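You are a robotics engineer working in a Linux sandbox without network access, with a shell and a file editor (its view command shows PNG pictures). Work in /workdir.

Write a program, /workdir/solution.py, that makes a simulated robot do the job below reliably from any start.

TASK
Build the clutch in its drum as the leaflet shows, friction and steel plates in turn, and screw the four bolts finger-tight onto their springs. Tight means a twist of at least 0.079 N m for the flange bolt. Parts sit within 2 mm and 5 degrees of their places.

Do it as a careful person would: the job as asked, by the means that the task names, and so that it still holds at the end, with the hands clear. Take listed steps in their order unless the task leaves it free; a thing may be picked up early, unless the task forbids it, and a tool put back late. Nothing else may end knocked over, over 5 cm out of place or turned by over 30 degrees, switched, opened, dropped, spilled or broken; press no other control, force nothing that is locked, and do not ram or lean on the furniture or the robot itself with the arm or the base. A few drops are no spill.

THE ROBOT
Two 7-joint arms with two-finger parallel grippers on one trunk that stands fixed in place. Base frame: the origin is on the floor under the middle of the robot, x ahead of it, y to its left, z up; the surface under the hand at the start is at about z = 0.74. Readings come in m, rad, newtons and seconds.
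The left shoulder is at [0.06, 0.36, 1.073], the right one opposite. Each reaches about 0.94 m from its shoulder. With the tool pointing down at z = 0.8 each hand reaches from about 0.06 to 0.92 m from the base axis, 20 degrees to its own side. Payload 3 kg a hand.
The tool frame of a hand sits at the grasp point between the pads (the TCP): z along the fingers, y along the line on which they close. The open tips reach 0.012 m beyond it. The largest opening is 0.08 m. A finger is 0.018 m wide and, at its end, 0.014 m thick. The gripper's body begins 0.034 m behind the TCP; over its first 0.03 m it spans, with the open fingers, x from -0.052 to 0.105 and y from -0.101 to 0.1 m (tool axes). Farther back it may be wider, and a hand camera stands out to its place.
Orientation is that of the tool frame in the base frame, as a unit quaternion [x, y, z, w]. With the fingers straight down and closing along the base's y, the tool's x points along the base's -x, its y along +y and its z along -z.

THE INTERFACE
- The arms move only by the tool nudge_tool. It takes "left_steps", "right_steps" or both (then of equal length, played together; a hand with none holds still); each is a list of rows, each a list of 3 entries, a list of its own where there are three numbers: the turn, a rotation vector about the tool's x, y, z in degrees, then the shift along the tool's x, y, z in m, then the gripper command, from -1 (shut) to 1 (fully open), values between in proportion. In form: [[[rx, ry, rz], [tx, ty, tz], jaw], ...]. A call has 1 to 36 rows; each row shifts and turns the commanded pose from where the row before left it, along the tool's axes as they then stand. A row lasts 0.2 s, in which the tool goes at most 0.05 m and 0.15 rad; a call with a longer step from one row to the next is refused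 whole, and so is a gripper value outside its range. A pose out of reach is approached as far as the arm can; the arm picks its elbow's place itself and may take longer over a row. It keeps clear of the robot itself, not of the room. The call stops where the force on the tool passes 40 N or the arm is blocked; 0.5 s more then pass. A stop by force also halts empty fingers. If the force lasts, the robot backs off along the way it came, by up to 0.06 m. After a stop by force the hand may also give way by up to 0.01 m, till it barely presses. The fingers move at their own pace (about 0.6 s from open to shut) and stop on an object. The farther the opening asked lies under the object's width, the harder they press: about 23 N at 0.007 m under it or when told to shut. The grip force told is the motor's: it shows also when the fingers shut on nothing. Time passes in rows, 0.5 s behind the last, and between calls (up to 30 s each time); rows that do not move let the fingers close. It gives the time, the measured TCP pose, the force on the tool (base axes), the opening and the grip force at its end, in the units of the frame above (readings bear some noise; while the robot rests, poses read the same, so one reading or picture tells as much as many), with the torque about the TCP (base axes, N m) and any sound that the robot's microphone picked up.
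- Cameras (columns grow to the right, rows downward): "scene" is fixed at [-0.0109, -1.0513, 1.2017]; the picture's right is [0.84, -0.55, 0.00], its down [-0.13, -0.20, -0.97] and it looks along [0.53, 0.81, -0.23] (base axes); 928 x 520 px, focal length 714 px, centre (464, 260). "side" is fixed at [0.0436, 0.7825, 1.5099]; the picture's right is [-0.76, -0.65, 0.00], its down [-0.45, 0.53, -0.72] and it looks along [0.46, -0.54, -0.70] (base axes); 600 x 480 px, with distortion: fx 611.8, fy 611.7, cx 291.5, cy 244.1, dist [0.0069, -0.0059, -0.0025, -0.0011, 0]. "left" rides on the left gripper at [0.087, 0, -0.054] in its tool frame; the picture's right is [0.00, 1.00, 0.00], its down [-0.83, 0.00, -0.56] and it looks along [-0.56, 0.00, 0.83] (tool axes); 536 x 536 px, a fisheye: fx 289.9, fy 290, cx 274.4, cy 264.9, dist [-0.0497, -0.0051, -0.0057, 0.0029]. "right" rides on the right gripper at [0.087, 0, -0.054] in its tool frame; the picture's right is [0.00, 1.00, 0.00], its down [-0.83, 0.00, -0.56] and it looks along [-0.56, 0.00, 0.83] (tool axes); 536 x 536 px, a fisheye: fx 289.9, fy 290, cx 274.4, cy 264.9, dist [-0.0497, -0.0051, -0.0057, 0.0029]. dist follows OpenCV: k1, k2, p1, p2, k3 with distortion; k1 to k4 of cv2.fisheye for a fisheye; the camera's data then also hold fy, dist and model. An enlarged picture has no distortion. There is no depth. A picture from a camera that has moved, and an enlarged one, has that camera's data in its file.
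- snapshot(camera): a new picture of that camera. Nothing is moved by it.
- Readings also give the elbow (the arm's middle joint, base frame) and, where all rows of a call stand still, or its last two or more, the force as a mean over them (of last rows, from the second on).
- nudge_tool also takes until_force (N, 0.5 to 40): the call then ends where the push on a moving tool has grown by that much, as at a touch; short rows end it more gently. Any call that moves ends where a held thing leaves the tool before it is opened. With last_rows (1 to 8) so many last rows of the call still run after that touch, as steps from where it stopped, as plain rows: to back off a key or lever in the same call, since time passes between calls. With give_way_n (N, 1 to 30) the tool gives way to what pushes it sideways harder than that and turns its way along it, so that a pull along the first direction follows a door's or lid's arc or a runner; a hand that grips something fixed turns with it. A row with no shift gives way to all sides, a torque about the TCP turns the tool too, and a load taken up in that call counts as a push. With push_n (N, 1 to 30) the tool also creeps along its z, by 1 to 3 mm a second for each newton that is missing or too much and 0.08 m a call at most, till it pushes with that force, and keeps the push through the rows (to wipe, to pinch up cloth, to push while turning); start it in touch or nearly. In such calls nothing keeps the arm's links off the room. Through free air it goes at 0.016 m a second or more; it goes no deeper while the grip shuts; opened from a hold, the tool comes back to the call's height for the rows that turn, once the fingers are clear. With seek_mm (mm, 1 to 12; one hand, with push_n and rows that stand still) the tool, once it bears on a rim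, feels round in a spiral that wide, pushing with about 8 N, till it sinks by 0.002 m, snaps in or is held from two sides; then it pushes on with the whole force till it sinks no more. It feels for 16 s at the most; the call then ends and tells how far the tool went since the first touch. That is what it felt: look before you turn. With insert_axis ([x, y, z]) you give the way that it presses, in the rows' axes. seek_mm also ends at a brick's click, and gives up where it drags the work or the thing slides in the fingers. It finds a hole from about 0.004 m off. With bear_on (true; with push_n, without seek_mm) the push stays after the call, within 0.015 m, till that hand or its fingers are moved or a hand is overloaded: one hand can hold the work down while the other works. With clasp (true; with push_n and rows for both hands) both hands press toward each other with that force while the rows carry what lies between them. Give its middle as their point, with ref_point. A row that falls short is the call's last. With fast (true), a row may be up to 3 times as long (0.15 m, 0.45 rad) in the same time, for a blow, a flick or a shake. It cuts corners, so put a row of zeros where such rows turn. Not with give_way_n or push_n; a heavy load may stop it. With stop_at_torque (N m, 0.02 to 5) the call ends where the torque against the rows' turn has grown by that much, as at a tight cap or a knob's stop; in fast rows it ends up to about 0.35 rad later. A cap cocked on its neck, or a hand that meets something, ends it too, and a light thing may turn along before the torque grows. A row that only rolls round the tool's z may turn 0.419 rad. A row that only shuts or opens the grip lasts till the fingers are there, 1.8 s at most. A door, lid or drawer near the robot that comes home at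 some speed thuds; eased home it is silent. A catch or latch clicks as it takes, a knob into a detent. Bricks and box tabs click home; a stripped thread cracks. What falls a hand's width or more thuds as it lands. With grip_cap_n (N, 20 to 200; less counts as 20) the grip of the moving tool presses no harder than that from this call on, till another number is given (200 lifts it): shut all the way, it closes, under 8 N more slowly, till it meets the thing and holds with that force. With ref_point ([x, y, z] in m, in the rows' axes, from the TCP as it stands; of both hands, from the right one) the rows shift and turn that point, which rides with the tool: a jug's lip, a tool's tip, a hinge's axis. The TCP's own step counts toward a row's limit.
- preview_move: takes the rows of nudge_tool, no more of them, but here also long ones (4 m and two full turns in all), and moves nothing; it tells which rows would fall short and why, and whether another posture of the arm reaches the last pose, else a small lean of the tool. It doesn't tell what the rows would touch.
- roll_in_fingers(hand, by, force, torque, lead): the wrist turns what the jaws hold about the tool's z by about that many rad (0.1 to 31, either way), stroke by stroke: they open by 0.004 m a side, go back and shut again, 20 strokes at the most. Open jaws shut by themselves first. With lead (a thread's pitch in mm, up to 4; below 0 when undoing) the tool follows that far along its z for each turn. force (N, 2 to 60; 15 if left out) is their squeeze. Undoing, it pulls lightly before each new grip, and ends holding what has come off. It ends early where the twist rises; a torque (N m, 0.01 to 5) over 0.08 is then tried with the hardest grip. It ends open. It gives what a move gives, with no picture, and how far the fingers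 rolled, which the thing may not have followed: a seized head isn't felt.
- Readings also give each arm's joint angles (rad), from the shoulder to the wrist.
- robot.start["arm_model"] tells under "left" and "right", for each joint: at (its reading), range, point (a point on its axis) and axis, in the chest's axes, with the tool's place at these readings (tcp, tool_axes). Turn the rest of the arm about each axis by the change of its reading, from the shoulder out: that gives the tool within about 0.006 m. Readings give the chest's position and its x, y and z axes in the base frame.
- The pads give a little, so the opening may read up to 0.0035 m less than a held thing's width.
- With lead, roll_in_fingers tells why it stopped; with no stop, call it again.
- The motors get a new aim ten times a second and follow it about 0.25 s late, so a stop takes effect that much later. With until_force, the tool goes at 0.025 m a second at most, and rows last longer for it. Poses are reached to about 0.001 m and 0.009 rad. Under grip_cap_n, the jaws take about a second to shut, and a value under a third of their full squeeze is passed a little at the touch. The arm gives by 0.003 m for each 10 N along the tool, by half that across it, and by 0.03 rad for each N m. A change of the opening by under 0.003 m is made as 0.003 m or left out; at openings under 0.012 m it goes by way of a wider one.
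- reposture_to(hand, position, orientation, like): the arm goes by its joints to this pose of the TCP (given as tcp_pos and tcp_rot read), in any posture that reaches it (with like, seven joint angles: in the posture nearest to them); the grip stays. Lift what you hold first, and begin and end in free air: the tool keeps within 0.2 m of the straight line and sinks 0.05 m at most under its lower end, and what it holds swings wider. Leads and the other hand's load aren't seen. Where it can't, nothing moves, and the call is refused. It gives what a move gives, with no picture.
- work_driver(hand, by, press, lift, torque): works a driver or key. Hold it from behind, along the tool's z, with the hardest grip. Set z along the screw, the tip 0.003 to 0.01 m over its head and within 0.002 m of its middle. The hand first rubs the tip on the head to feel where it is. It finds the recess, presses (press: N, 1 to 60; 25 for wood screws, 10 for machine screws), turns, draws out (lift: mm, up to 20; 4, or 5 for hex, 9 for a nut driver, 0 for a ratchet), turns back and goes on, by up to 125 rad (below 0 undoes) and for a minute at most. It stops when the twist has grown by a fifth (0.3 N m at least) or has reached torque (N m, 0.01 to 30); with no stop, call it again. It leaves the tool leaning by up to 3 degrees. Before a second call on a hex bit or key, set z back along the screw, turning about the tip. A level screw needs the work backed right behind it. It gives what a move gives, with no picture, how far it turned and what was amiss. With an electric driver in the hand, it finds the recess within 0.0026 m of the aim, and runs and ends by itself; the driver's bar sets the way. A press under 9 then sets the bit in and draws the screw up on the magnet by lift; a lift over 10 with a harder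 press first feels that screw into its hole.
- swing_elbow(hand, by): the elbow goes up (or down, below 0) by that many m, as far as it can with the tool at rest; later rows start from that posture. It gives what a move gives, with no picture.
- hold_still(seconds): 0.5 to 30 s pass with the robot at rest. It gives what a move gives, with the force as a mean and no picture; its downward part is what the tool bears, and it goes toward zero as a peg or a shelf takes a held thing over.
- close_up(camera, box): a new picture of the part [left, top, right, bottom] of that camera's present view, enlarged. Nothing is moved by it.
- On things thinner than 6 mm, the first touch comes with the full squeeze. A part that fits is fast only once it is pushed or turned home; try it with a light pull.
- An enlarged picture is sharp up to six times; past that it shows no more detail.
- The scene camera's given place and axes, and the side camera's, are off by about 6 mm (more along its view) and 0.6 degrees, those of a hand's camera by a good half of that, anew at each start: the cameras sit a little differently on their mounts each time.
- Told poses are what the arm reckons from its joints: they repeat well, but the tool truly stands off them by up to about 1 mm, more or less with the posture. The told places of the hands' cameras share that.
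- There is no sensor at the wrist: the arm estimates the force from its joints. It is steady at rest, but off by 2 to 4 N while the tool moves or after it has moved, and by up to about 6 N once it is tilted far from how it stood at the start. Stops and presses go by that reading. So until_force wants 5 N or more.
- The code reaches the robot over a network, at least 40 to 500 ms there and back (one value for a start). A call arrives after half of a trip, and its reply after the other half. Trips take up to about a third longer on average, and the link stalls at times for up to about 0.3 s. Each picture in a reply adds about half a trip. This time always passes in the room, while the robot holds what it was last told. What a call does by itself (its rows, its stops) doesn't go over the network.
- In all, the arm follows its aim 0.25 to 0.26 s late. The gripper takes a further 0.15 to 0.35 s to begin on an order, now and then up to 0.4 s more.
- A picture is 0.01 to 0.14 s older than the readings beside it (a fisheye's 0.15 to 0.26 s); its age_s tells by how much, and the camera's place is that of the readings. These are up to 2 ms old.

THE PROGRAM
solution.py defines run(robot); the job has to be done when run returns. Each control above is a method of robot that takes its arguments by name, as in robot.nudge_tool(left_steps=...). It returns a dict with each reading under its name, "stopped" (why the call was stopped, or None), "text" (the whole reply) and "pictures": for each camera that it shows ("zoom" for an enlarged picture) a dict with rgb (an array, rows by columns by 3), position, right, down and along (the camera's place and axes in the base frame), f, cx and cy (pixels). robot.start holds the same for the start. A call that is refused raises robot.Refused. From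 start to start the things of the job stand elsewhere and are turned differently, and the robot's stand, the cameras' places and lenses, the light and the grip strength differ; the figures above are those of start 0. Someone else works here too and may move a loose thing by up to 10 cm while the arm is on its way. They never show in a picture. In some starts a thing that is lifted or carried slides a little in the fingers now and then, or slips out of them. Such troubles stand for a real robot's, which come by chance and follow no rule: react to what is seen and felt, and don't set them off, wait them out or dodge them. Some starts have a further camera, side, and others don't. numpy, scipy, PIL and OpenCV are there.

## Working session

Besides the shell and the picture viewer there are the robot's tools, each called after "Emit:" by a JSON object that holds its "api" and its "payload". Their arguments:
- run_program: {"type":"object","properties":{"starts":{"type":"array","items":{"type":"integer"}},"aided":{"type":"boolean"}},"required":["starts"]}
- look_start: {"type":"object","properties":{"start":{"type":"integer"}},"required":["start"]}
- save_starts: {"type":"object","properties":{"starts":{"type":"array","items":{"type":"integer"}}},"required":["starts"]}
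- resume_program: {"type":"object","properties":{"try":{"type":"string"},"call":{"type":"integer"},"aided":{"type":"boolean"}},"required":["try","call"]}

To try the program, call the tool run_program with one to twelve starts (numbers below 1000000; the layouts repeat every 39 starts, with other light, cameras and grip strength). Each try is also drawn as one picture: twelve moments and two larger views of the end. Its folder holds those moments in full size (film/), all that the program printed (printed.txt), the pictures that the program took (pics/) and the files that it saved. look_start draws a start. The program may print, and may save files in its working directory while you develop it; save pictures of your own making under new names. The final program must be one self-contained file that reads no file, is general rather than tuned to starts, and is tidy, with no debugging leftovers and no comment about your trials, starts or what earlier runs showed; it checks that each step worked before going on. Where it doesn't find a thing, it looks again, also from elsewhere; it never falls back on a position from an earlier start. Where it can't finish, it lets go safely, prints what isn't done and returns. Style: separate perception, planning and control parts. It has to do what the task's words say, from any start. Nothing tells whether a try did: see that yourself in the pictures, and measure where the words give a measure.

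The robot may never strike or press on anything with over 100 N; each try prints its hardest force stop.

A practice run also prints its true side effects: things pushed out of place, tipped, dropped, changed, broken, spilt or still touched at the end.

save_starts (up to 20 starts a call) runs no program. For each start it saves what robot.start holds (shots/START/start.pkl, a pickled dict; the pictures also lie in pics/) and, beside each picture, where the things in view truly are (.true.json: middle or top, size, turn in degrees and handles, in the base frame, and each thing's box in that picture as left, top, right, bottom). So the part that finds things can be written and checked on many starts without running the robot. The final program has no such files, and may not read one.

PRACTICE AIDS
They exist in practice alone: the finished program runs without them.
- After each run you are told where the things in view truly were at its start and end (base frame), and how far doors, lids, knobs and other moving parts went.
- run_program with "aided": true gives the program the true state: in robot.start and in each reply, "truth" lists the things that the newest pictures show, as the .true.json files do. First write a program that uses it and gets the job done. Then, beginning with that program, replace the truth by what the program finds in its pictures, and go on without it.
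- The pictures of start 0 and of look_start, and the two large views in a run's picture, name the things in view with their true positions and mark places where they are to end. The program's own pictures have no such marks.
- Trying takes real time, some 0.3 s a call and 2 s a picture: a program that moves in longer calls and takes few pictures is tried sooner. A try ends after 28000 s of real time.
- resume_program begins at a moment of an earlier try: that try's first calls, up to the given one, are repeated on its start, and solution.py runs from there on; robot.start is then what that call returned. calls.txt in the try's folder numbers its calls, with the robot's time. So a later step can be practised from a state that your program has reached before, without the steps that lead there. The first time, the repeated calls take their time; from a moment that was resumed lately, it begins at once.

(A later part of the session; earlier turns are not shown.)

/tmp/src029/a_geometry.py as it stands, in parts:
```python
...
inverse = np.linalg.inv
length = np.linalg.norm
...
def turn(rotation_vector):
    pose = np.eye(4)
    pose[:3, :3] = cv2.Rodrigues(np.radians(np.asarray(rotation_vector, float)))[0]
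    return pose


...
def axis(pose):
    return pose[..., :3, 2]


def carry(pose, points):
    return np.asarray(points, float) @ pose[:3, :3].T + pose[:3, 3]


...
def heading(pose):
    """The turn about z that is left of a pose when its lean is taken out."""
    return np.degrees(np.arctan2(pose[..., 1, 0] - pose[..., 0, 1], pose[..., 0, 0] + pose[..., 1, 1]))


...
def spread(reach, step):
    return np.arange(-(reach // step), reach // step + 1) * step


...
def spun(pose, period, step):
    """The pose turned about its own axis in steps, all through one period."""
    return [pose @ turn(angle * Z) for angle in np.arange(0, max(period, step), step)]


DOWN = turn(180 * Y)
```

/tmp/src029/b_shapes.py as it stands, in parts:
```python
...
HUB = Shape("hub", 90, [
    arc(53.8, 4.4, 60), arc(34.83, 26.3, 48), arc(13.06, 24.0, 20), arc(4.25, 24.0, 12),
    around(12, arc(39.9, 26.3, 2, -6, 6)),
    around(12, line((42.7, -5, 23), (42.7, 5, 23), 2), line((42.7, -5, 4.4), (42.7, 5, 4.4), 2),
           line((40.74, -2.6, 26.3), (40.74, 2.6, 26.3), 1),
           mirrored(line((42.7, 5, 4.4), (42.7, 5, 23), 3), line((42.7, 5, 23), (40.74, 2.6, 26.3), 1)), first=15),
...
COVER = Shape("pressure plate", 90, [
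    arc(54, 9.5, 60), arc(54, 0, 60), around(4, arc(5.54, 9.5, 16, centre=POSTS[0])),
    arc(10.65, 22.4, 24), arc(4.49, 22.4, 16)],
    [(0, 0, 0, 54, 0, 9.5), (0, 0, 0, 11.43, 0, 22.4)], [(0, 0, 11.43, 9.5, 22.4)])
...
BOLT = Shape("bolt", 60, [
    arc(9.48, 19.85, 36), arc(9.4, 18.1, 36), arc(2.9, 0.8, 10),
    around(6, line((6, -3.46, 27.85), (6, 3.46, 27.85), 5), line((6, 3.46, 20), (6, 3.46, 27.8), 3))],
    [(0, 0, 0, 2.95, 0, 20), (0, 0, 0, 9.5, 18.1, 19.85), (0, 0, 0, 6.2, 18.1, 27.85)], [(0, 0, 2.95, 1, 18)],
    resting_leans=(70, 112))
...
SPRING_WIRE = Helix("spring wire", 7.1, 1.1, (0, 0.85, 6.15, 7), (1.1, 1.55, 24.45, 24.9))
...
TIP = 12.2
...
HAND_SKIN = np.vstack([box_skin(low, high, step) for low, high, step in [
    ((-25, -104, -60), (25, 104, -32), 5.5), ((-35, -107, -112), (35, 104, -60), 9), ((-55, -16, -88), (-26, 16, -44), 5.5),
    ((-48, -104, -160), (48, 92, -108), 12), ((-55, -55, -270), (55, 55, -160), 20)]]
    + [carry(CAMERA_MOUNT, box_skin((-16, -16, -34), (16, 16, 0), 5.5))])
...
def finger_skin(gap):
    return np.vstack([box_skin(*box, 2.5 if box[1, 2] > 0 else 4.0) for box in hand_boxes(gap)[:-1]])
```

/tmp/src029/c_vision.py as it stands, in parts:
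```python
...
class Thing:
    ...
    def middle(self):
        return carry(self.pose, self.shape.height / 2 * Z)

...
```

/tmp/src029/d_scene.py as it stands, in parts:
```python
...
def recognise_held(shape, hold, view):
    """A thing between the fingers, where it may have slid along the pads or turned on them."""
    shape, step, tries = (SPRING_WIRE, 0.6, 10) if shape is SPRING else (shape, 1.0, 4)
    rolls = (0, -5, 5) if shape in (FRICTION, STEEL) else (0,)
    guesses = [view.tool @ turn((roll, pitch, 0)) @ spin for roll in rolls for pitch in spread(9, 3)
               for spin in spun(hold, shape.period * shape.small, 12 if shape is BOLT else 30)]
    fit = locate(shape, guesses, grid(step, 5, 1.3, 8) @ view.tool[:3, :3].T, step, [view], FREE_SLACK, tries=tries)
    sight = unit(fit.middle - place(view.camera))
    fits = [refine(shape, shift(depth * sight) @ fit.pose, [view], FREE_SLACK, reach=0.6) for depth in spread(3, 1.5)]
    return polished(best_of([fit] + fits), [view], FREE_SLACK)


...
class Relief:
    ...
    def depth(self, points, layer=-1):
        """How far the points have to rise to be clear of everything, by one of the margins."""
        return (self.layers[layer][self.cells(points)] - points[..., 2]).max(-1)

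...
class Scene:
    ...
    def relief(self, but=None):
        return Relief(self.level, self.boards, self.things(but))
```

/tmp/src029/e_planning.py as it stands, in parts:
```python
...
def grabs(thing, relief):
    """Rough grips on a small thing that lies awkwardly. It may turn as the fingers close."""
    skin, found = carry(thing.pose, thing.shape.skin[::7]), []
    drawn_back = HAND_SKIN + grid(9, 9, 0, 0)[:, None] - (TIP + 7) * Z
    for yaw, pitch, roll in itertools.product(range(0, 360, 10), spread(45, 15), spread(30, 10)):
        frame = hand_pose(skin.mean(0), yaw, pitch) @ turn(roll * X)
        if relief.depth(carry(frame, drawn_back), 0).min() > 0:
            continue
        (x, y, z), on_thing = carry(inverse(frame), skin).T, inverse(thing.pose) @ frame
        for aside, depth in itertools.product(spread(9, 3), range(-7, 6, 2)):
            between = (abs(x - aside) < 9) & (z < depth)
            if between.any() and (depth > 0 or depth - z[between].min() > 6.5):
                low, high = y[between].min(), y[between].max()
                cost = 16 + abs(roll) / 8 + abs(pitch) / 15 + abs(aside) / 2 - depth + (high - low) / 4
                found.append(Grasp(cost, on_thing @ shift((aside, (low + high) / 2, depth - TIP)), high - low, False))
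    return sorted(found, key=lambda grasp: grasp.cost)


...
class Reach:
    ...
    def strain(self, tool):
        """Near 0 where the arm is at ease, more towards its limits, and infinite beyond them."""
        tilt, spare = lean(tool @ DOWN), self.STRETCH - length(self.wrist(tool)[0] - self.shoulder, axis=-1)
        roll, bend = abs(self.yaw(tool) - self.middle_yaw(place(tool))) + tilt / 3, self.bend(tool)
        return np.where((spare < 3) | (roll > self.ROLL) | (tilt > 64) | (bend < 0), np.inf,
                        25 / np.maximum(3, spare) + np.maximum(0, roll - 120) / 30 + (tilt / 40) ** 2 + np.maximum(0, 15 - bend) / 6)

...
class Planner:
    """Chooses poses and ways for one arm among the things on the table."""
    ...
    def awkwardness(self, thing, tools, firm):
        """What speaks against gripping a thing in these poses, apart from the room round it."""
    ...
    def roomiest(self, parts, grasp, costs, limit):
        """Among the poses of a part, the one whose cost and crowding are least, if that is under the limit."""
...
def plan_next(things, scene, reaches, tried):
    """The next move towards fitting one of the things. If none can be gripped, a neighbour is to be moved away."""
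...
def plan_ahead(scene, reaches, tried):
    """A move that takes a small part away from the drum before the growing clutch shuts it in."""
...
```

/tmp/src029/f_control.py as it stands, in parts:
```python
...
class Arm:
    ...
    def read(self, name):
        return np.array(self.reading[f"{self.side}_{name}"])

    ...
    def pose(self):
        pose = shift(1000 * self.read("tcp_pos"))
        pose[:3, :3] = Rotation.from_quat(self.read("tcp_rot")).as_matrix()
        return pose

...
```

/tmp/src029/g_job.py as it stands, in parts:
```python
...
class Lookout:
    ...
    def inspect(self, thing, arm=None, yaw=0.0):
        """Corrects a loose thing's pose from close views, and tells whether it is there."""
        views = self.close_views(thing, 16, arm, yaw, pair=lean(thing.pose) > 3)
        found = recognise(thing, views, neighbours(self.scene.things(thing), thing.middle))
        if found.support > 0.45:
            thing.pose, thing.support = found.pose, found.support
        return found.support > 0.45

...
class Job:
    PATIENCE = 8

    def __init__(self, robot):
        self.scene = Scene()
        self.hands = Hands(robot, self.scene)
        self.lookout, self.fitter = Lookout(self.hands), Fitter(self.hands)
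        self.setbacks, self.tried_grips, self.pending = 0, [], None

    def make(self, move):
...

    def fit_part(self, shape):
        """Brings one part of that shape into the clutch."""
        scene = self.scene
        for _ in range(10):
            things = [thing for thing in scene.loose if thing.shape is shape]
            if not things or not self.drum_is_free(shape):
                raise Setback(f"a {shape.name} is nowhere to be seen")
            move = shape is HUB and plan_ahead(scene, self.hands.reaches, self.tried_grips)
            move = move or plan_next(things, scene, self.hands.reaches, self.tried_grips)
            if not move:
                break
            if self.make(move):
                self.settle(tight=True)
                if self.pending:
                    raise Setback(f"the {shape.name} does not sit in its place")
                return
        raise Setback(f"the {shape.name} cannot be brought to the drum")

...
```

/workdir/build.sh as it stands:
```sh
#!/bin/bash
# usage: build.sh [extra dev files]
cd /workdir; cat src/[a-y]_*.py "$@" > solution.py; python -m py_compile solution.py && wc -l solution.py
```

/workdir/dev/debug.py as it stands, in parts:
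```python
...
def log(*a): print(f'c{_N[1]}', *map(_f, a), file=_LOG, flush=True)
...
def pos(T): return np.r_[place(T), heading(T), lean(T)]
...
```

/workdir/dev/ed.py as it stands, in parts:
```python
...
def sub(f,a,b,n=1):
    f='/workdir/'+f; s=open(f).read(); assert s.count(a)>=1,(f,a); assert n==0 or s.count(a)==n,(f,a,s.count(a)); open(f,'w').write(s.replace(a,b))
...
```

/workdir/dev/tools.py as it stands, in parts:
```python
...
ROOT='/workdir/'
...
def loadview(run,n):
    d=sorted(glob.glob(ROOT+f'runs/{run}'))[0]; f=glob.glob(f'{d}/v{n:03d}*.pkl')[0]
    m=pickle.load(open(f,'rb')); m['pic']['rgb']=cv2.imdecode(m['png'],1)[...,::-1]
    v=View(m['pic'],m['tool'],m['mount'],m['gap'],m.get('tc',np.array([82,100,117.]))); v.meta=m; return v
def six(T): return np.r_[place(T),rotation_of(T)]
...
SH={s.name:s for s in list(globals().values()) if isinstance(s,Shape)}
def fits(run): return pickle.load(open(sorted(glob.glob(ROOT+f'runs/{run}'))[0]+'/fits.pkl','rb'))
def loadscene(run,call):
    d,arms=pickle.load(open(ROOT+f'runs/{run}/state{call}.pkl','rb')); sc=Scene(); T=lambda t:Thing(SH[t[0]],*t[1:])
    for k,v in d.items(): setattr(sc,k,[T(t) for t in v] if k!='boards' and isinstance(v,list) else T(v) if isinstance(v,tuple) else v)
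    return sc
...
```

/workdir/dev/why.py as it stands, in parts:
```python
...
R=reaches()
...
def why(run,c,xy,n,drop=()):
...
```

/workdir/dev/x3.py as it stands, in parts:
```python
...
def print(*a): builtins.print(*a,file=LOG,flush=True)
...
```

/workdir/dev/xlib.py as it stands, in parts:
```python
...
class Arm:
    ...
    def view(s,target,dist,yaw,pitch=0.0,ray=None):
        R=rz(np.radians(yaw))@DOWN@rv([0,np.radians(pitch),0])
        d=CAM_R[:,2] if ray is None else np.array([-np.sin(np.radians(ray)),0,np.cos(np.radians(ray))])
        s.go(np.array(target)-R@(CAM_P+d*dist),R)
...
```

View /tmp/a.png

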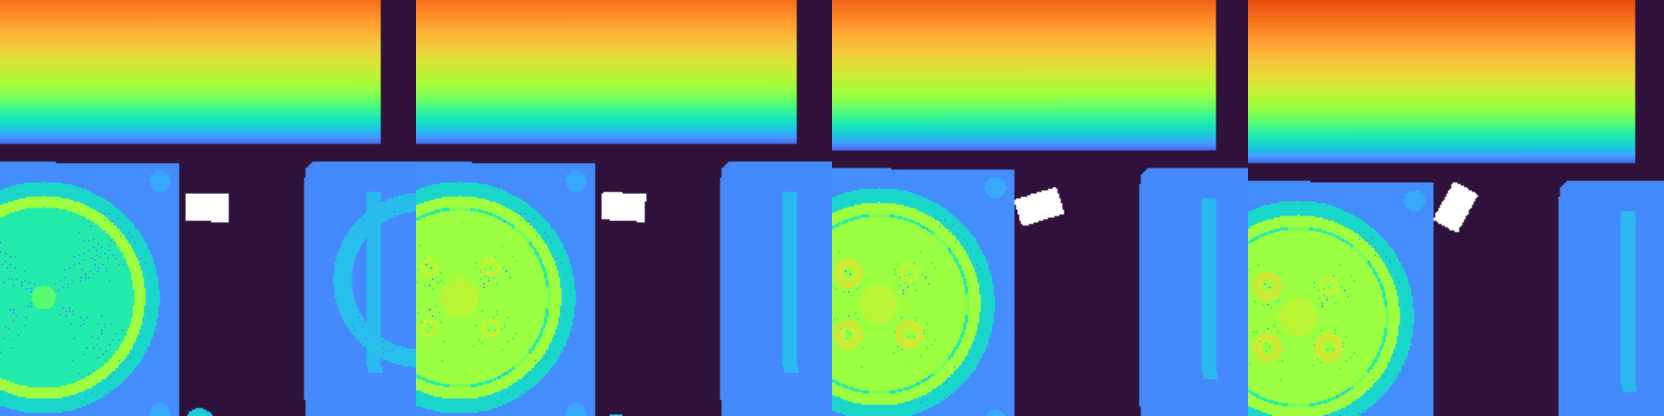

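```bash
cd /workdir && cat > /tmp/t1.py <<'EOF'
__name__='x'
exec(open('/workdir/dev/why.py').read())
for run,c in (('029_start155',65),('029_start155',438),('029_start155',570)):
    sc=loadscene(run,c); th=min(sc.loose,key=lambda t:length(t.middle[:2]-(803,99))); rel=sc.relief(th)
    G=grabs(th,rel); P=Planner(R[0],rel); out=[]; C=collections.Counter()
    skin=carry(th.pose,th.shape.skin)
    for g in G:
        tool=th.pose@g.tool; o=g.width+5
        if np.isinf(R[0].strain(tool)): C['strain']+=1; continue
        if rel.depth(carry(tool,finger_skin(round(o))),0)>0: C['finger']+=1; continue
        if rel.depth(carry(tool,HAND_SKIN),0)>0: C['hand']+=1; continue
        cc=P.roomiest(th.pose[None],g,P.awkwardness(th,tool[None],False),np.inf)[0]
        if np.isinf(cc): C['other']+=1; continue
        m=carry(inverse(tool),th.middle)
        out.append((round(cc+g.cost,1),round(g.cost,1),round(g.width,1),'yaw',round(heading(tool@DOWN)),'ax',axis(tool).round(2),'aside',round(m[0]),'depth',round(TIP-m[2])))
    print(run,c,pos(th.pose),len(G),dict(C),len(out))
    for o in sorted(out,key=lambda o:o[0])[:14]: print('   ',*o)
EOF
python /tmp/t1.py
```

```text
029_start155 65 [802.73 111.5  747.59 -91.92  89.1 ] 2194 {'finger': 979, 'strain': 984, 'hand': 149} 82
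    27.6 23.6 16.4 yaw -90 ax [ 0.34 -0.   -0.94] aside 0 depth -1
    28.4 25.1 16.6 yaw -90 ax [ 0.34 -0.   -0.94] aside 3 depth -1
    28.5 25.6 29.3 yaw -30 ax [ 0.09  0.15 -0.98] aside 0 depth -1
    29.2 24.3 19.1 yaw -80 ax [ 0.34  0.06 -0.94] aside 0 depth -1
    29.8 27.1 29.3 yaw -30 ax [ 0.09  0.15 -0.98] aside -3 depth -1
    29.9 26.6 16.5 yaw -90 ax [ 0.34 -0.   -0.94] aside 6 depth -1
    30.1 27.6 29.2 yaw -30 ax [ 0.09  0.15 -0.98] aside 0 depth -3
    30.3 27.1 29.3 yaw -30 ax [ 0.09  0.15 -0.98] aside 3 depth -1
    30.5 25.5 18.1 yaw -80 ax [ 0.34  0.06 -0.94] aside -3 depth -1
    30.5 26.6 20.4 yaw -70 ax [ 0.32  0.12 -0.94] aside 0 depth -3
    30.5 27.2 22.8 yaw -60 ax [ 0.3   0.17 -0.94] aside 0 depth -3
    30.7 25.8 19.1 yaw -80 ax [ 0.34  0.06 -0.94] aside 3 depth -1
    30.9 27.0 17.9 yaw -80 ax [ 0.34  0.06 -0.94] aside -6 depth -1
    31.2 27.1 18.5 yaw -103 ax [ 0.38  0.18 -0.91] aside 0 depth -3
029_start155 438 [803.52 111.4  747.68 -90.83  91.35] 1972 {'finger': 784, 'strain': 1042, 'hand': 95} 51
    29.2 25.6 29.3 yaw -30 ax [ 0.09  0.15 -0.98] aside 0 depth -1
    30.2 27.6 29.3 yaw -30 ax [ 0.09  0.15 -0.98] aside 0 depth -3
    30.5 27.1 29.3 yaw -30 ax [ 0.09  0.15 -0.98] aside -3 depth -1
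    31.0 27.1 29.3 yaw -30 ax [ 0.09  0.15 -0.98] aside 3 depth -1
    31.5 29.1 29.3 yaw -30 ax [ 0.09  0.15 -0.98] aside -3 depth -3
    31.8 27.5 28.9 yaw -20 ax [ 0.06  0.16 -0.98] aside 0 depth -3
    31.8 28.6 29.3 yaw -30 ax [ 0.09  0.15 -0.98] aside -6 depth -1
    32.1 28.5 28.0 yaw -30 ax [ 0.17  0.3  -0.94] aside 0 depth -3
    32.3 29.1 29.3 yaw -30 ax [ 0.09  0.15 -0.98] aside 3 depth -3
    33.0 25.6 29.3 yaw -20 ax [ 0.06  0.16 -0.98] aside 0 depth -1
    33.0 28.6 29.3 yaw -30 ax [ 0.09  0.15 -0.98] aside 6 depth -1
    33.3 27.1 29.3 yaw -20 ax [ 0.06  0.16 -0.98] aside 3 depth -1
    33.4 29.0 28.9 yaw -20 ax [ 0.06  0.16 -0.98] aside 3 depth -3
    33.5 30.0 28.0 yaw -30 ax [ 0.17  0.3  -0.94] aside -3 depth -3
029_start155 570 [803.01 112.98 747.46 -73.    93.56] 1185 {'finger': 530, 'strain': 648, 'hand': 7} 0
```

```bash
cd /workdir && sed -i 's/spread(45, 15), spread(30, 10)):/spread(45, 15), spread(30, 5)):/' src/e_planning.py && time python /tmp/t1.py | awk '/^029/{n=0} n++<7'
```

```text
029_start155 65 [802.73 111.5  747.59 -91.92  89.1 ] 4455 {'finger': 2200, 'strain': 1753, 'hand': 354, 'other': 1} 147
    27.6 23.6 16.4 yaw -90 ax [ 0.34 -0.   -0.94] aside 0 depth -1
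    28.4 25.1 16.6 yaw -90 ax [ 0.34 -0.   -0.94] aside 3 depth -1
    28.5 25.6 29.3 yaw -30 ax [ 0.09  0.15 -0.98] aside 0 depth -1
    29.2 24.3 19.1 yaw -80 ax [ 0.34  0.06 -0.94] aside 0 depth -1
    29.8 26.4 30.3 yaw -30 ax [ 0.13  0.22 -0.97] aside 0 depth -1
    29.8 27.1 29.3 yaw -30 ax [ 0.09  0.15 -0.98] aside -3 depth -1
029_start155 438 [803.52 111.4  747.68 -90.83  91.35] 3811 {'finger': 1697, 'strain': 1785, 'hand': 227} 102
    29.2 25.6 29.3 yaw -30 ax [ 0.09  0.15 -0.98] aside 0 depth -1
    29.6 26.2 29.4 yaw -30 ax [ 0.13  0.22 -0.97] aside 0 depth -1
    30.2 27.6 29.3 yaw -30 ax [ 0.09  0.15 -0.98] aside 0 depth -3
    30.5 26.2 29.3 yaw -20 ax [ 0.09  0.24 -0.97] aside 0 depth -1
    30.5 27.1 29.3 yaw -30 ax [ 0.09  0.15 -0.98] aside -3 depth -1
    31.0 27.1 29.3 yaw -30 ax [ 0.09  0.15 -0.98] aside 3 depth -1
029_start155 570 [803.01 112.98 747.46 -73.    93.56] 2503 {'finger': 1169, 'strain': 1292, 'hand': 19} 23
    30.3 25.9 28.1 yaw -30 ax [ 0.13  0.22 -0.97] aside 0 depth -1
    31.1 27.7 27.4 yaw -30 ax [ 0.13  0.22 -0.97] aside 0 depth -3
    32.5 27.4 28.1 yaw -30 ax [ 0.13  0.22 -0.97] aside -3 depth -1
    32.6 26.1 28.9 yaw -20 ax [ 0.09  0.24 -0.97] aside 0 depth -1
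    32.7 29.0 26.6 yaw -30 ax [ 0.13  0.22 -0.97] aside 3 depth -3
    32.9 27.6 28.9 yaw -20 ax [ 0.09  0.24 -0.97] aside -3 depth -1
real	0m10.470s
user	0m10.909s
sys	0m0.190s
```

```bash
cd /workdir && cat > /tmp/t2.py <<'EOF'
import glob,re,collections
import numpy as np
P=collections.Counter(); D=collections.Counter(); S=collections.defaultdict(list); W=collections.defaultdict(list); per=[]
for f in sorted(glob.glob('/workdir/runs/0[12]*/log.txt')):
    L=open(f).read().split('\n')
    if not any(' DONE ' in l for l in L) or not L[0].startswith('c') or int(L[0].split()[0][1:])>20: continue
    cur=None; n=0; dd=[]
    for l in L:
        w=l.split()
        if len(w)<3: continue
        if w[1]=='pick': cur=w[2]; P[cur]+=1; stage='lift'; n+=1
        if w[1]=='held': stage='carry'
        if w[1]=='slid':
            v=[float(x) for x in re.findall(r'-?\d+\.\d',l)]; 
            if np.linalg.norm(v[:3])>2 and stage=='carry': S[cur].append(v[:3])
            stage='after'
        if w[1]=='SETBACK' and ('slipped' in l or 'left the tool' in l): D[cur]+=1; W[cur].append(stage); dd.append(cur)
    if n>10: per.append((f.split('/')[3],dd))
for k in P: print(k,P[k],D[k],round(D[k]/P[k],2),collections.Counter(W[k]),S[k][:12])
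print(*per,sep='\n')
EOF
python /tmp/t2.py
```

```text
left 66 1 0.02 Counter({'carry': 1}) [[1.0, 0.2, -2.2], [1.4, -0.2, -1.5], [-0.3, 0.2, 3.1]]
right 16 0 0.0 Counter() [[0.5, 0.0, 3.6]]
bol 153 6 0.04 Counter({'carry': 5, 'after': 1}) [[1.7, 0.6, -2.4], [0.1, 0.3, 2.0], [-2.3, 0.1, -0.4], [0.1, -0.0, 2.0]]
hub 39 3 0.08 Counter({'carry': 2, 'lift': 1}) []
fri 133 9 0.07 Counter({'carry': 7, 'lift': 2}) [[-0.5, 0.2, 2.9], [0.9, 1.3, -1.5], [-0.1, -0.3, 7.7], [-0.3, -0.2, 4.7], [-0.4, -0.1, 6.0]]
spr 137 6 0.04 Counter({'carry': 5, 'lift': 1}) [[-1.7, -0.3, 3.2], [-0.3, 0.1, 3.3]]
ste 112 7 0.06 Counter({'carry': 4, 'lift': 3}) [[-0.2, 0.2, 2.7], [0.2, 0.2, 2.2], [0.0, -0.1, 4.0], [1.5, 1.7, -0.4], [-0.1, 0.2, 2.7], [-0.3, 0.9, 3.6]]
lif 37 0 0.0 Counter() [[-0.1, 0.1, 2.5]]
pre 61 9 0.15 Counter({'carry': 6, 'lift': 2, 'after': 1}) [[0.7, 0.2, 2.9], [0.4, -0.1, 2.7], [-0.1, 0.2, 3.6], [-0.0, -0.2, 4.5]]
('018_start3', ['left'])
('018_start31', [])
('021_start11', [])
('021_start13', [])
('021_start26', ['ste'])
('021_start37', ['fri', 'pre', 'bol'])
('021_start5', ['fri', 'spr'])
('021_start9', ['hub', 'ste'])
('022_start19', [])
('022_start32', ['ste', 'ste'])
('022_start33', [])
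('022_start49', [])
('022_start50', [])
('022_start54', ['fri', 'spr'])
('022_start59', ['spr', 'spr', 'bol'])
('024_start12', ['ste', 'fri'])
('024_start14', ['ste'])
('024_start16', [])
('024_start17', ['fri'])
('024_start18', ['fri', 'bol', 'bol', 'bol', 'bol'])
('024_start6', [])
('024_start7', ['pre', 'pre'])
('024_start8', [])
('029_start107', [])
('029_start155', ['ste', 'pre', 'spr'])
('029_start60', ['hub', 'spr'])
('029_start61', ['pre'])
('029_start63', ['pre', 'pre', 'pre', 'pre'])
('029_start75', [])
('029_start79', [])
('029_start95', [])
```

```bash
cd /workdir && cat dev/ed.py && cat > /tmp/e.py <<'EOF'
exec(open('/workdir/dev/ed.py').read())
sub('src/d_scene.py','''    guesses = [view.tool @ turn((roll, pitch, 0)) @ spin for roll in rolls for pitch in spread(9, 3)
               for spin in spun(hold, shape.period * shape.small, 12 if shape is BOLT else 30)]
''','''    spins = {HUB: spread(6, 3), COVER: spread(15, 3), BOLT: range(0, 60, 12), SPRING_WIRE: range(0, 360, 30)}.get(shape, (0,))
    guesses = [view.tool @ turn((roll, pitch, 0)) @ hold @ turn(spin * Z) for roll in rolls for pitch in spread(9, 3) for spin in spins]
''')
sub('src/g_job.py','''    def fit_part(self, shape):
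        """Brings one part of that shape into the clutch."""
        scene = self.scene
        for _ in range(10):
            things = [thing for thing in scene.loose if thing.shape is shape]
''','''    def next_move(self, things):
        """The next move towards fitting one of the things. If there seems to be none, they get a close look first."""
        known = self.scene, self.hands.reaches, self.tried_grips
        move = not self.scene.built and plan_ahead(*known) or plan_next(things, *known)
        if not move:
            for thing in things:
                self.lookout.inspect(thing)
        return move or plan_next(things, *known)

    def fit_part(self, shape):
        """Brings one part of that shape into the clutch."""
        for _ in range(10):
            things = [thing for thing in self.scene.loose if thing.shape is shape]
''')
sub('src/g_job.py','''            move = shape is HUB and plan_ahead(scene, self.hands.reaches, self.tried_grips)
            move = move or plan_next(things, scene, self.hands.reaches, self.tried_grips)
''','''            move = self.next_move(things)
''')
sub('src/g_job.py','PATIENCE = 8','PATIENCE = 12')
EOF
python /tmp/e.py; cat > /tmp/t3.py <<'EOF'
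exec(open('/workdir/dev/tools.py').read())
import re
for run in sorted(os.path.basename(d) for d in glob.glob(ROOT+'runs/029*')):
    F=fits(run); L=open(ROOT+f'runs/{run}/log.txt').read().split('\n')
    for i,l in enumerate(L):
        if ' slid ' in l and ('pressu' in L[i-1] or ' hub ' in L[i-1]):
            n=int(L[i-1].split()[2]); name,pose,vs,s,guess=F[n]; v=loadview(run,vs[0]); t0=time.time()
            r=recognise_held(SH[name],inverse(v.tool)@guess,v)
            print(run,n,name[:3],round(s,2),round(r.support,2),six(inverse(pose)@r.pose),round(time.time()-t0,1))
EOF
python /tmp/t3.py
```

```text
import re
def sub(f,a,b,n=1):
    f='/workdir/'+f; s=open(f).read(); assert s.count(a)>=1,(f,a); assert n==0 or s.count(a)==n,(f,a,s.count(a)); open(f,'w').write(s.replace(a,b))
def between(f,a,b,new):
    f='/workdir/'+f; s=open(f).read(); i=s.index(a); j=s.index(b,i+1) if b else len(s); open(f,'w').write(s[:i]+new+s[j:])
029_start107 112 hub 0.67 0.67 [-0.  0. -0.  0. -0.  0.] 1.4
029_start107 166 pre 0.78 0.78 [-0.   -0.01 -0.   -0.01  0.01 -0.03] 0.8
029_start107 169 pre 0.66 0.66 [-0.    0.   -0.   -0.   -0.    0.02] 0.8
029_start155 148 hub 0.68 0.68 [-0.02 -0.07  0.07  0.02 -0.05 -0.08] 1.4
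029_start155 248 pre 0.79 0.8 [-0.01  0.    0.    0.    0.01  0.  ] 0.8
029_start155 296 pre 0.66 0.66 [ 0. -0. -0. -0. -0. -0.] 0.8
029_start60 182 hub 0.69 0.69 [ 0.  0. -0.  0. -0.  0.] 1.5
029_start60 184 hub 0.67 0.7 [-0.02 -0.01  0.05 -0.02  0.01  0.3 ] 1.4
029_start60 234 pre 0.77 0.78 [-0.01 -0.   -0.01 -0.03  0.01 -0.02] 0.8
029_start60 237 pre 0.59 0.73 [ 0.01 -0.01 -0.02  0.02 -0.03  5.93] 0.8
029_start60 239 pre 0.56 0.6 [-0.    0.01  0.03 -0.04  0.   12.45] 0.8
029_start60 241 pre 0.58 0.6 [ 0.   -0.01 -0.04  0.01 -0.05 13.01] 0.8
029_start60 243 pre 0.56 0.6 [ 0.01  0.   -0.   -0.01 -0.01  6.6 ] 0.7
029_start60 268 pre 0.74 0.74 [-0.   -0.    0.   -0.   -0.   -0.01] 0.8
029_start61 119 hub 0.69 0.69 [-0.    0.   -0.01 -0.    0.    0.01] 1.5
029_start61 221 pre 0.75 0.75 [-0.01 -0.01 -0.   -0.   -0.11 -0.06] 0.8
029_start61 247 pre 0.68 0.69 [-0.   -0.   -0.    0.01 -0.   -0.  ] 0.6
029_start63 159 hub 0.68 0.68 [-0. -0. -0. -0.  0. -0.] 1.4
029_start63 265 pre 0.77 0.78 [-0.03  0.01  0.03 -0.    0.01  0.02] 0.6
029_start63 329 pre 0.66 0.66 [-0.    0.   -0.   -0.   -0.   -0.01] 0.8
029_start75 115 hub 0.67 0.68 [-0. -0.  0. -0.  0. -0.] 1.3
029_start75 172 pre 0.66 0.66 [ 0. -0. -0. -0. -0. -0.] 0.7
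029_start79 117 hub 0.61 0.62 [ 0.02  0.02 -0.02  0.01 -0.01  0.01] 0.9
029_start79 174 pre 0.76 0.76 [ 0. -0. -0.  0.  0. -0.] 0.6
029_start79 177 pre 0.58 0.58 [ 0.01  0.   -0.01  0.   -0.01 -0.01] 0.6
029_start95 110 hub 0.7 0.7 [ 0.01  0.01  0.01  0.02 -0.04  0.01] 0.9
029_start95 317 pre 0.72 0.72 [-0.    0.01  0.   -0.01 -0.01  0.02] 0.6
029_start95 320 pre 0.67 0.68 [-0.   -0.   -0.02 -0.01 -0.01  0.05] 0.7
```

```bash
cd /workdir && ./build.sh && cat > dev/lint.py <<'EOF'
import ast,collections,sys
src=open('/workdir/solution.py').read(); T=ast.parse(src)
loads=collections.Counter(n.id for n in ast.walk(T) if isinstance(n,ast.Name) and isinstance(n.ctx,ast.Load))
attrs=collections.Counter(n.attr for n in ast.walk(T) if isinstance(n,ast.Attribute) and isinstance(n.ctx,ast.Load))
for n in T.body:
    names=[n.name] if isinstance(n,(ast.FunctionDef,ast.ClassDef)) else [a.asname or a.name for a in n.names] if isinstance(n,(ast.Import,ast.ImportFrom)) else [m.id for t in getattr(n,'targets',[]) for m in ast.walk(t) if isinstance(m,ast.Name)]
    for x in names:
        if not loads[x]: print('unused global',x)
    if isinstance(n,ast.ClassDef):
        for m in n.body:
            for x in [m.name] if isinstance(m,ast.FunctionDef) else [k.id for t in getattr(m,'targets',[]) for k in ast.walk(t) if isinstance(k,ast.Name)]:
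                if not attrs[x] and not x.startswith('__'): print('unused member',n.name,x)
for n in ast.walk(T):
    if isinstance(n,ast.Attribute) and isinstance(n.ctx,ast.Store) and not attrs[n.attr]: print('unused attr',n.attr)
    if isinstance(n,ast.FunctionDef):
        L={m.id for m in ast.walk(n) if isinstance(m,ast.Name) and isinstance(m.ctx,ast.Load)}
        for x in {m.id for m in ast.walk(n) if isinstance(m,ast.Name) and isinstance(m.ctx,ast.Store)}|{a.arg for a in n.args.args}:
            if x not in L and x not in('_','self'): print('unused local',n.name,x)
print('long lines',collections.Counter(len(l)//10*10 for l in src.split('\n') if len(l)>120))
print('no docstring:',[n.name for n in ast.walk(T) if isinstance(n,(ast.FunctionDef,ast.ClassDef)) and not ast.get_docstring(n) and n.end_lineno-n.lineno>4])
EOF
python dev/lint.py; grep -h " cal " runs/02[1-9]*/log.txt | awk '{print $4}' | sort -n | awk '{a[NR]=$1} END{print NR,a[1],a[2],a[3],a[int(NR/10)],a[int(NR/2)],a[NR]}'
```

```text
1883 solution.py
unused global run
long lines Counter({120: 38, 130: 19, 140: 1})
no docstring: ['hidden_by_tubes', 'hidden_by_boxes', 'support_of', 'peaks', 'silhouettes', 'find_drum', 'Arm', 'Job', 'run', '__init__', 'edges', 'edges', '__init__', 'colours', 'fit', 'better', '__init__', '__init__', 'move', 'calibrate', 'search', 'next_step']
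112 0.75 0.76 0.77 0.79 0.84 0.91
```

```bash
cd /workdir && cp -r src /tmp/src_pre_tidy && awk 'length>120{print FILENAME":"FNR": "$0}' src/*.py | sed 's/^src\///'
```

```text
b_shapes.py:47:         enter, leave = np.sort(np.clip([(foot + skin - points[:, 2]) / rise, (top - skin - points[:, 2]) / rise], 0, 1), 0)
b_shapes.py:231:     ((-25, -104, -60), (25, 104, -32), 5.5), ((-35, -107, -112), (35, 104, -60), 9), ((-55, -16, -88), (-26, 16, -44), 5.5),
c_vision.py:26:     """A shape at a pose. Support is the share of its edges that the pictures bore out; seat is its place in the drum."""
c_vision.py:212:         return [pull_of_edges(view, *view.edges_of(shape, at, others), at, max(2.0, share * reach * view.scale(place(at))))
c_vision.py:273:     first, second = (locate(thing.shape, [thing.pose], grid(1.5, 5, 5, 6), 1.5, [view], (5, 5, 5, 5, 5, 5)) for view in views)
d_scene.py:64:     papers = [view.of_mask(cv2.morphologyEx(filled(view.colours["grey"], 1), cv2.MORPH_OPEN, disc(3))) for view in views]
d_scene.py:102:     merits = np.array([sum(view.likeness(*view.edges_of(RIM, rim), offsets, 3 * view.scale(place(rim))) for view in views) for rim in rims])
d_scene.py:107:         fits.append(refine(RIM, shift(offsets[at]) @ rims[which[at]], views, (5, 5, 5, 2 * len(views), 2 * len(views), 1), reach=2))
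d_scene.py:112:         shifts = grid(2, 2, 2, 6 * (len(views) == 1)) @ np.array([X, Y, 2.5 * unit(place(views[0].camera) - place(rim))])
d_scene.py:113:         parts = [locate(shape, spun(rim @ shift(-shape.tubes[0][5] * Z), shape.period, 4), shifts, 2, views, FREE_SLACK, tries=3)
d_scene.py:173:     fits = [locate(thing.shape, [thing.pose], grid(1, 4, 4, 0), 1, [view], (2, 2, 0.5, 1, 1, 2), neighbours(others, thing.middle), tries=2)
d_scene.py:183:         rough = locate(shape, [centred(shape, way, middle) for way in ways], offsets, step, views, FREE_SLACK, others, tries=6)
d_scene.py:202:     spins = {HUB: spread(6, 3), COVER: spread(15, 3), BOLT: range(0, 60, 12), SPRING_WIRE: range(0, 360, 30)}.get(shape, (0,))
d_scene.py:203:     guesses = [view.tool @ turn((roll, pitch, 0)) @ hold @ turn(spin * Z) for roll in rolls for pitch in spread(9, 3) for spin in spins]
d_scene.py:215:     seen = locate(thing.shape, [thing.pose], carry(swing(Z, sight), grid(1, 3, 3, 0)), 1, [view], (2, 2, 2, 0.3, 0.3, 2), others, tries=2)
d_scene.py:220:     """The frame in which the seats lie, as seen over a held part. The hub has some play in the drum, which is kept track of."""
d_scene.py:221:     drum = locate(DRUM, [scene.drum.pose], grid(1, 2, 2, 1), 1, [view], (1, 1, 1, 0.001, 0.001, 0.5), scene.built + [held], tries=1)
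d_scene.py:228:         seen = refine(HUB, drum.pose @ hub.seat, [view], (0.5, 0.5, 0.001, 0.001, 0.001, 1), others + [drum, held], reach=1)
d_scene.py:236:     fits = [locate(shape, spun(part.pose, shape.period * shape.small, 12), grid(1, 2, 2, 16) + 14 * Z, 1, views, FREE_SLACK, others)]
d_scene.py:241:                  locate(shape, spun(part.pose, shape.period, 3), grid(1.5, 5, 5, 14) + 17 * Z, 1.5, views, FREE_SLACK, others)]
e_planning.py:10:             PIN: Fitting(64, 50.6, 3), COVER: Fitting(86, 54.2, 3), SPRING: Fitting(87, 63.8, 6), BOLT: Fitting(95, 77.2, 1.5)}
e_planning.py:31:     return [shift(post + FITTINGS[shape].release * Z) for post in ([-taken[0]] if shape is BOLT and len(taken) == 1 else free)]
e_planning.py:54:     return [Grasp(10 - depth / 2 + abs(aside) / 4, shift(height * Z) @ DOWN @ turn(pitch * Y) @ shift((aside, 0, depth - TIP)), width)
e_planning.py:63:         found = [Grasp(cost + abs(roll) / 2 + abs(pitch) / 3, pinch(lowest, pitch, 0, reach, roll) @ way, width, press=2 * (lowest > 0))
e_planning.py:98:     """A part's pose in the tool frame once the fingers have shut: they centre it, and square a small one to their pads."""
e_planning.py:123:     room = sum(relief.depth(spots[:, None] + tube_skin(0, 0, 0, radius + more, 0, 0, 8)) < 0 for more in (15, 40, 70, 110))
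e_planning.py:135:         empty = [rails.pose for rails in scene.rails if relief.depth(carry(raised(rails.pose, 2), shape.skin[::5]), 2) < 0]
e_planning.py:182:         ahead = ((place(tool) - self.shoulder) * outward).sum(-1) - self.WRIST_BACK * np.sin(tilt) - self.WRIST_ASIDE * np.cos(tilt)
e_planning.py:185:         fold = np.arccos(np.clip((self.FOREARM ** 2 + away ** 2 - self.UPPER_ARM ** 2) / (2 * self.FOREARM * away), -1, 1))
e_planning.py:193:                         25 / np.maximum(3, spare) + np.maximum(0, roll - 120) / 30 + (tilt / 40) ** 2 + np.maximum(0, 15 - bend) / 6)
e_planning.py:199:         return next((pose for pose in poses if length(self.wrist(pose)[0] - self.shoulder) < self.STRETCH - 6), poses[-1])
e_planning.py:226:         return min((width + more for more in (14, 10, 7, 5)), key=lambda opening: self.crowding(tool, opening) - opening / 10)
e_planning.py:231:         cost = self.reach.strain(tools) + np.where(slope > steepest, np.inf, 6 * slope) + abs(self.reach.yaw(tools)) / 300
e_planning.py:235:             cost += 4 * (length(place(tools - other), axis=1) < 6) * (length((tools - other)[:, :3, :3], axis=(1, 2)) < 0.5)
e_planning.py:272:         return min(ends, key=lambda end: self.reach.strain(end @ inverse(hold)) + self.crowding(raised(end, 5) @ inverse(hold), 40),
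e_planning.py:281:             return self.crowding(raised(tool, -15), 80) + 2 * self.reach.strain(tool) + poor_sight + abs(self.reach.yaw(tool) - yaw) / 150
e_planning.py:297:             height = 18 + max(tool[2, 3] + self.relief.depth(np.vstack([self.reach.skin(tool, opening), carry(tool, load)]))
e_planning.py:309:         aims = [(0, end) for seat in seats(shape, scene.built) * to_seat for end in alike_poses(shape, scene.drum.pose @ seat, 15)]
e_planning.py:316:             best = planner.transfer(thing, grasps(shape), np.array(alike_poses(shape, thing.pose, 10)), ends, detours, best)
e_planning.py:328:         """What lies on the drum goes first, then stray plates, and lying springs, which need the room between the posts."""
e_planning.py:329:         stray = thing.shape in PLATE_PITCH and all(length(thing.middle - place(rails.pose)) > 15 for rails in scene.rails)
e_planning.py:330:         return 2 * scene.on_drum(thing.middle, thing.shape.radius) + (stray or thing.shape is SPRING and lean(thing.pose) > 45)
e_planning.py:332:     things = sorted(things, key=lambda thing: (-urgency(thing), lean(thing.pose) > 10, length(thing.middle - reaches[0].shoulder)))
e_planning.py:334:     distances = {other: min(length(other.middle - thing.middle) - thing.shape.radius for thing in things) - other.shape.radius
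f_control.py:65:         position, orientation, joints = (list(self.robot.start[f"{self.side}_{name}"]) for name in ("tcp_pos", "tcp_rot", "joint angles"))
f_control.py:67:         self.reading = self.call("reposture_to", hand=self.side, position=position, orientation=orientation, like=joints)
f_control.py:84:         return self.reading.get("fingers rolled", 0) / (2 * np.pi), float(slip[1]) if slip else torque * ("torque asked" in stop)
g_job.py:46:             tiles += [arm.look(grid(1, 1, 1, 0) * (120, 132, 0) + (x, middle + y, level)) for x in rows for y in (-127, 127)]
g_job.py:52:         """Views of a thing by that arm, or by the other if it sees far better. A small thing is seen from two places."""
g_job.py:57:         options = [(*Planner(one.reach, relief).viewpoints(points, distance, yaw, asides), one) for one in self.hands.arms]
g_job.py:132:         self.take_stock([thing for view in views + round_drum if small for thing in find_small_parts(view, small, ground, scene.things())])
g_job.py:140:                        if other is not thing and (other.shape is thing.shape or other.shape.small and thing.shape.small))
g_job.py:146:             return thing.support < (0.62 if thing.shape.small else 0.5) or lean(thing.pose) > 10 or crowded(thing, thing.shape.radius + 18)
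g_job.py:243:             hover, end = (load.tool_for(clutch @ at_height(seat, height)) for height in (fitting.hover, fitting.release))
g_job.py:268:         arm.follow([arm.pose @ shift(polar(1.5, 45 * k)) @ turn((3 * np.sin(k / 2) - twist * min(1, k / 8)) * Z) for k in range(25)])
g_job.py:310:             self.set_down(self.hands.planner(load.arm).refuge(Thing(load.shape, load.origin), load.hold, self.scene), firm=False)
g_job.py:331:         move = plan_transfer([thing], self.scene, self.hands.reaches, self.tried_grips, thing.shape is self.scene.next_shape())
g_job.py:357:                 scene.loose, self.pending = [thing for thing in scene.loose if length((thing.middle - part.middle)[:2]) > 10], None
```

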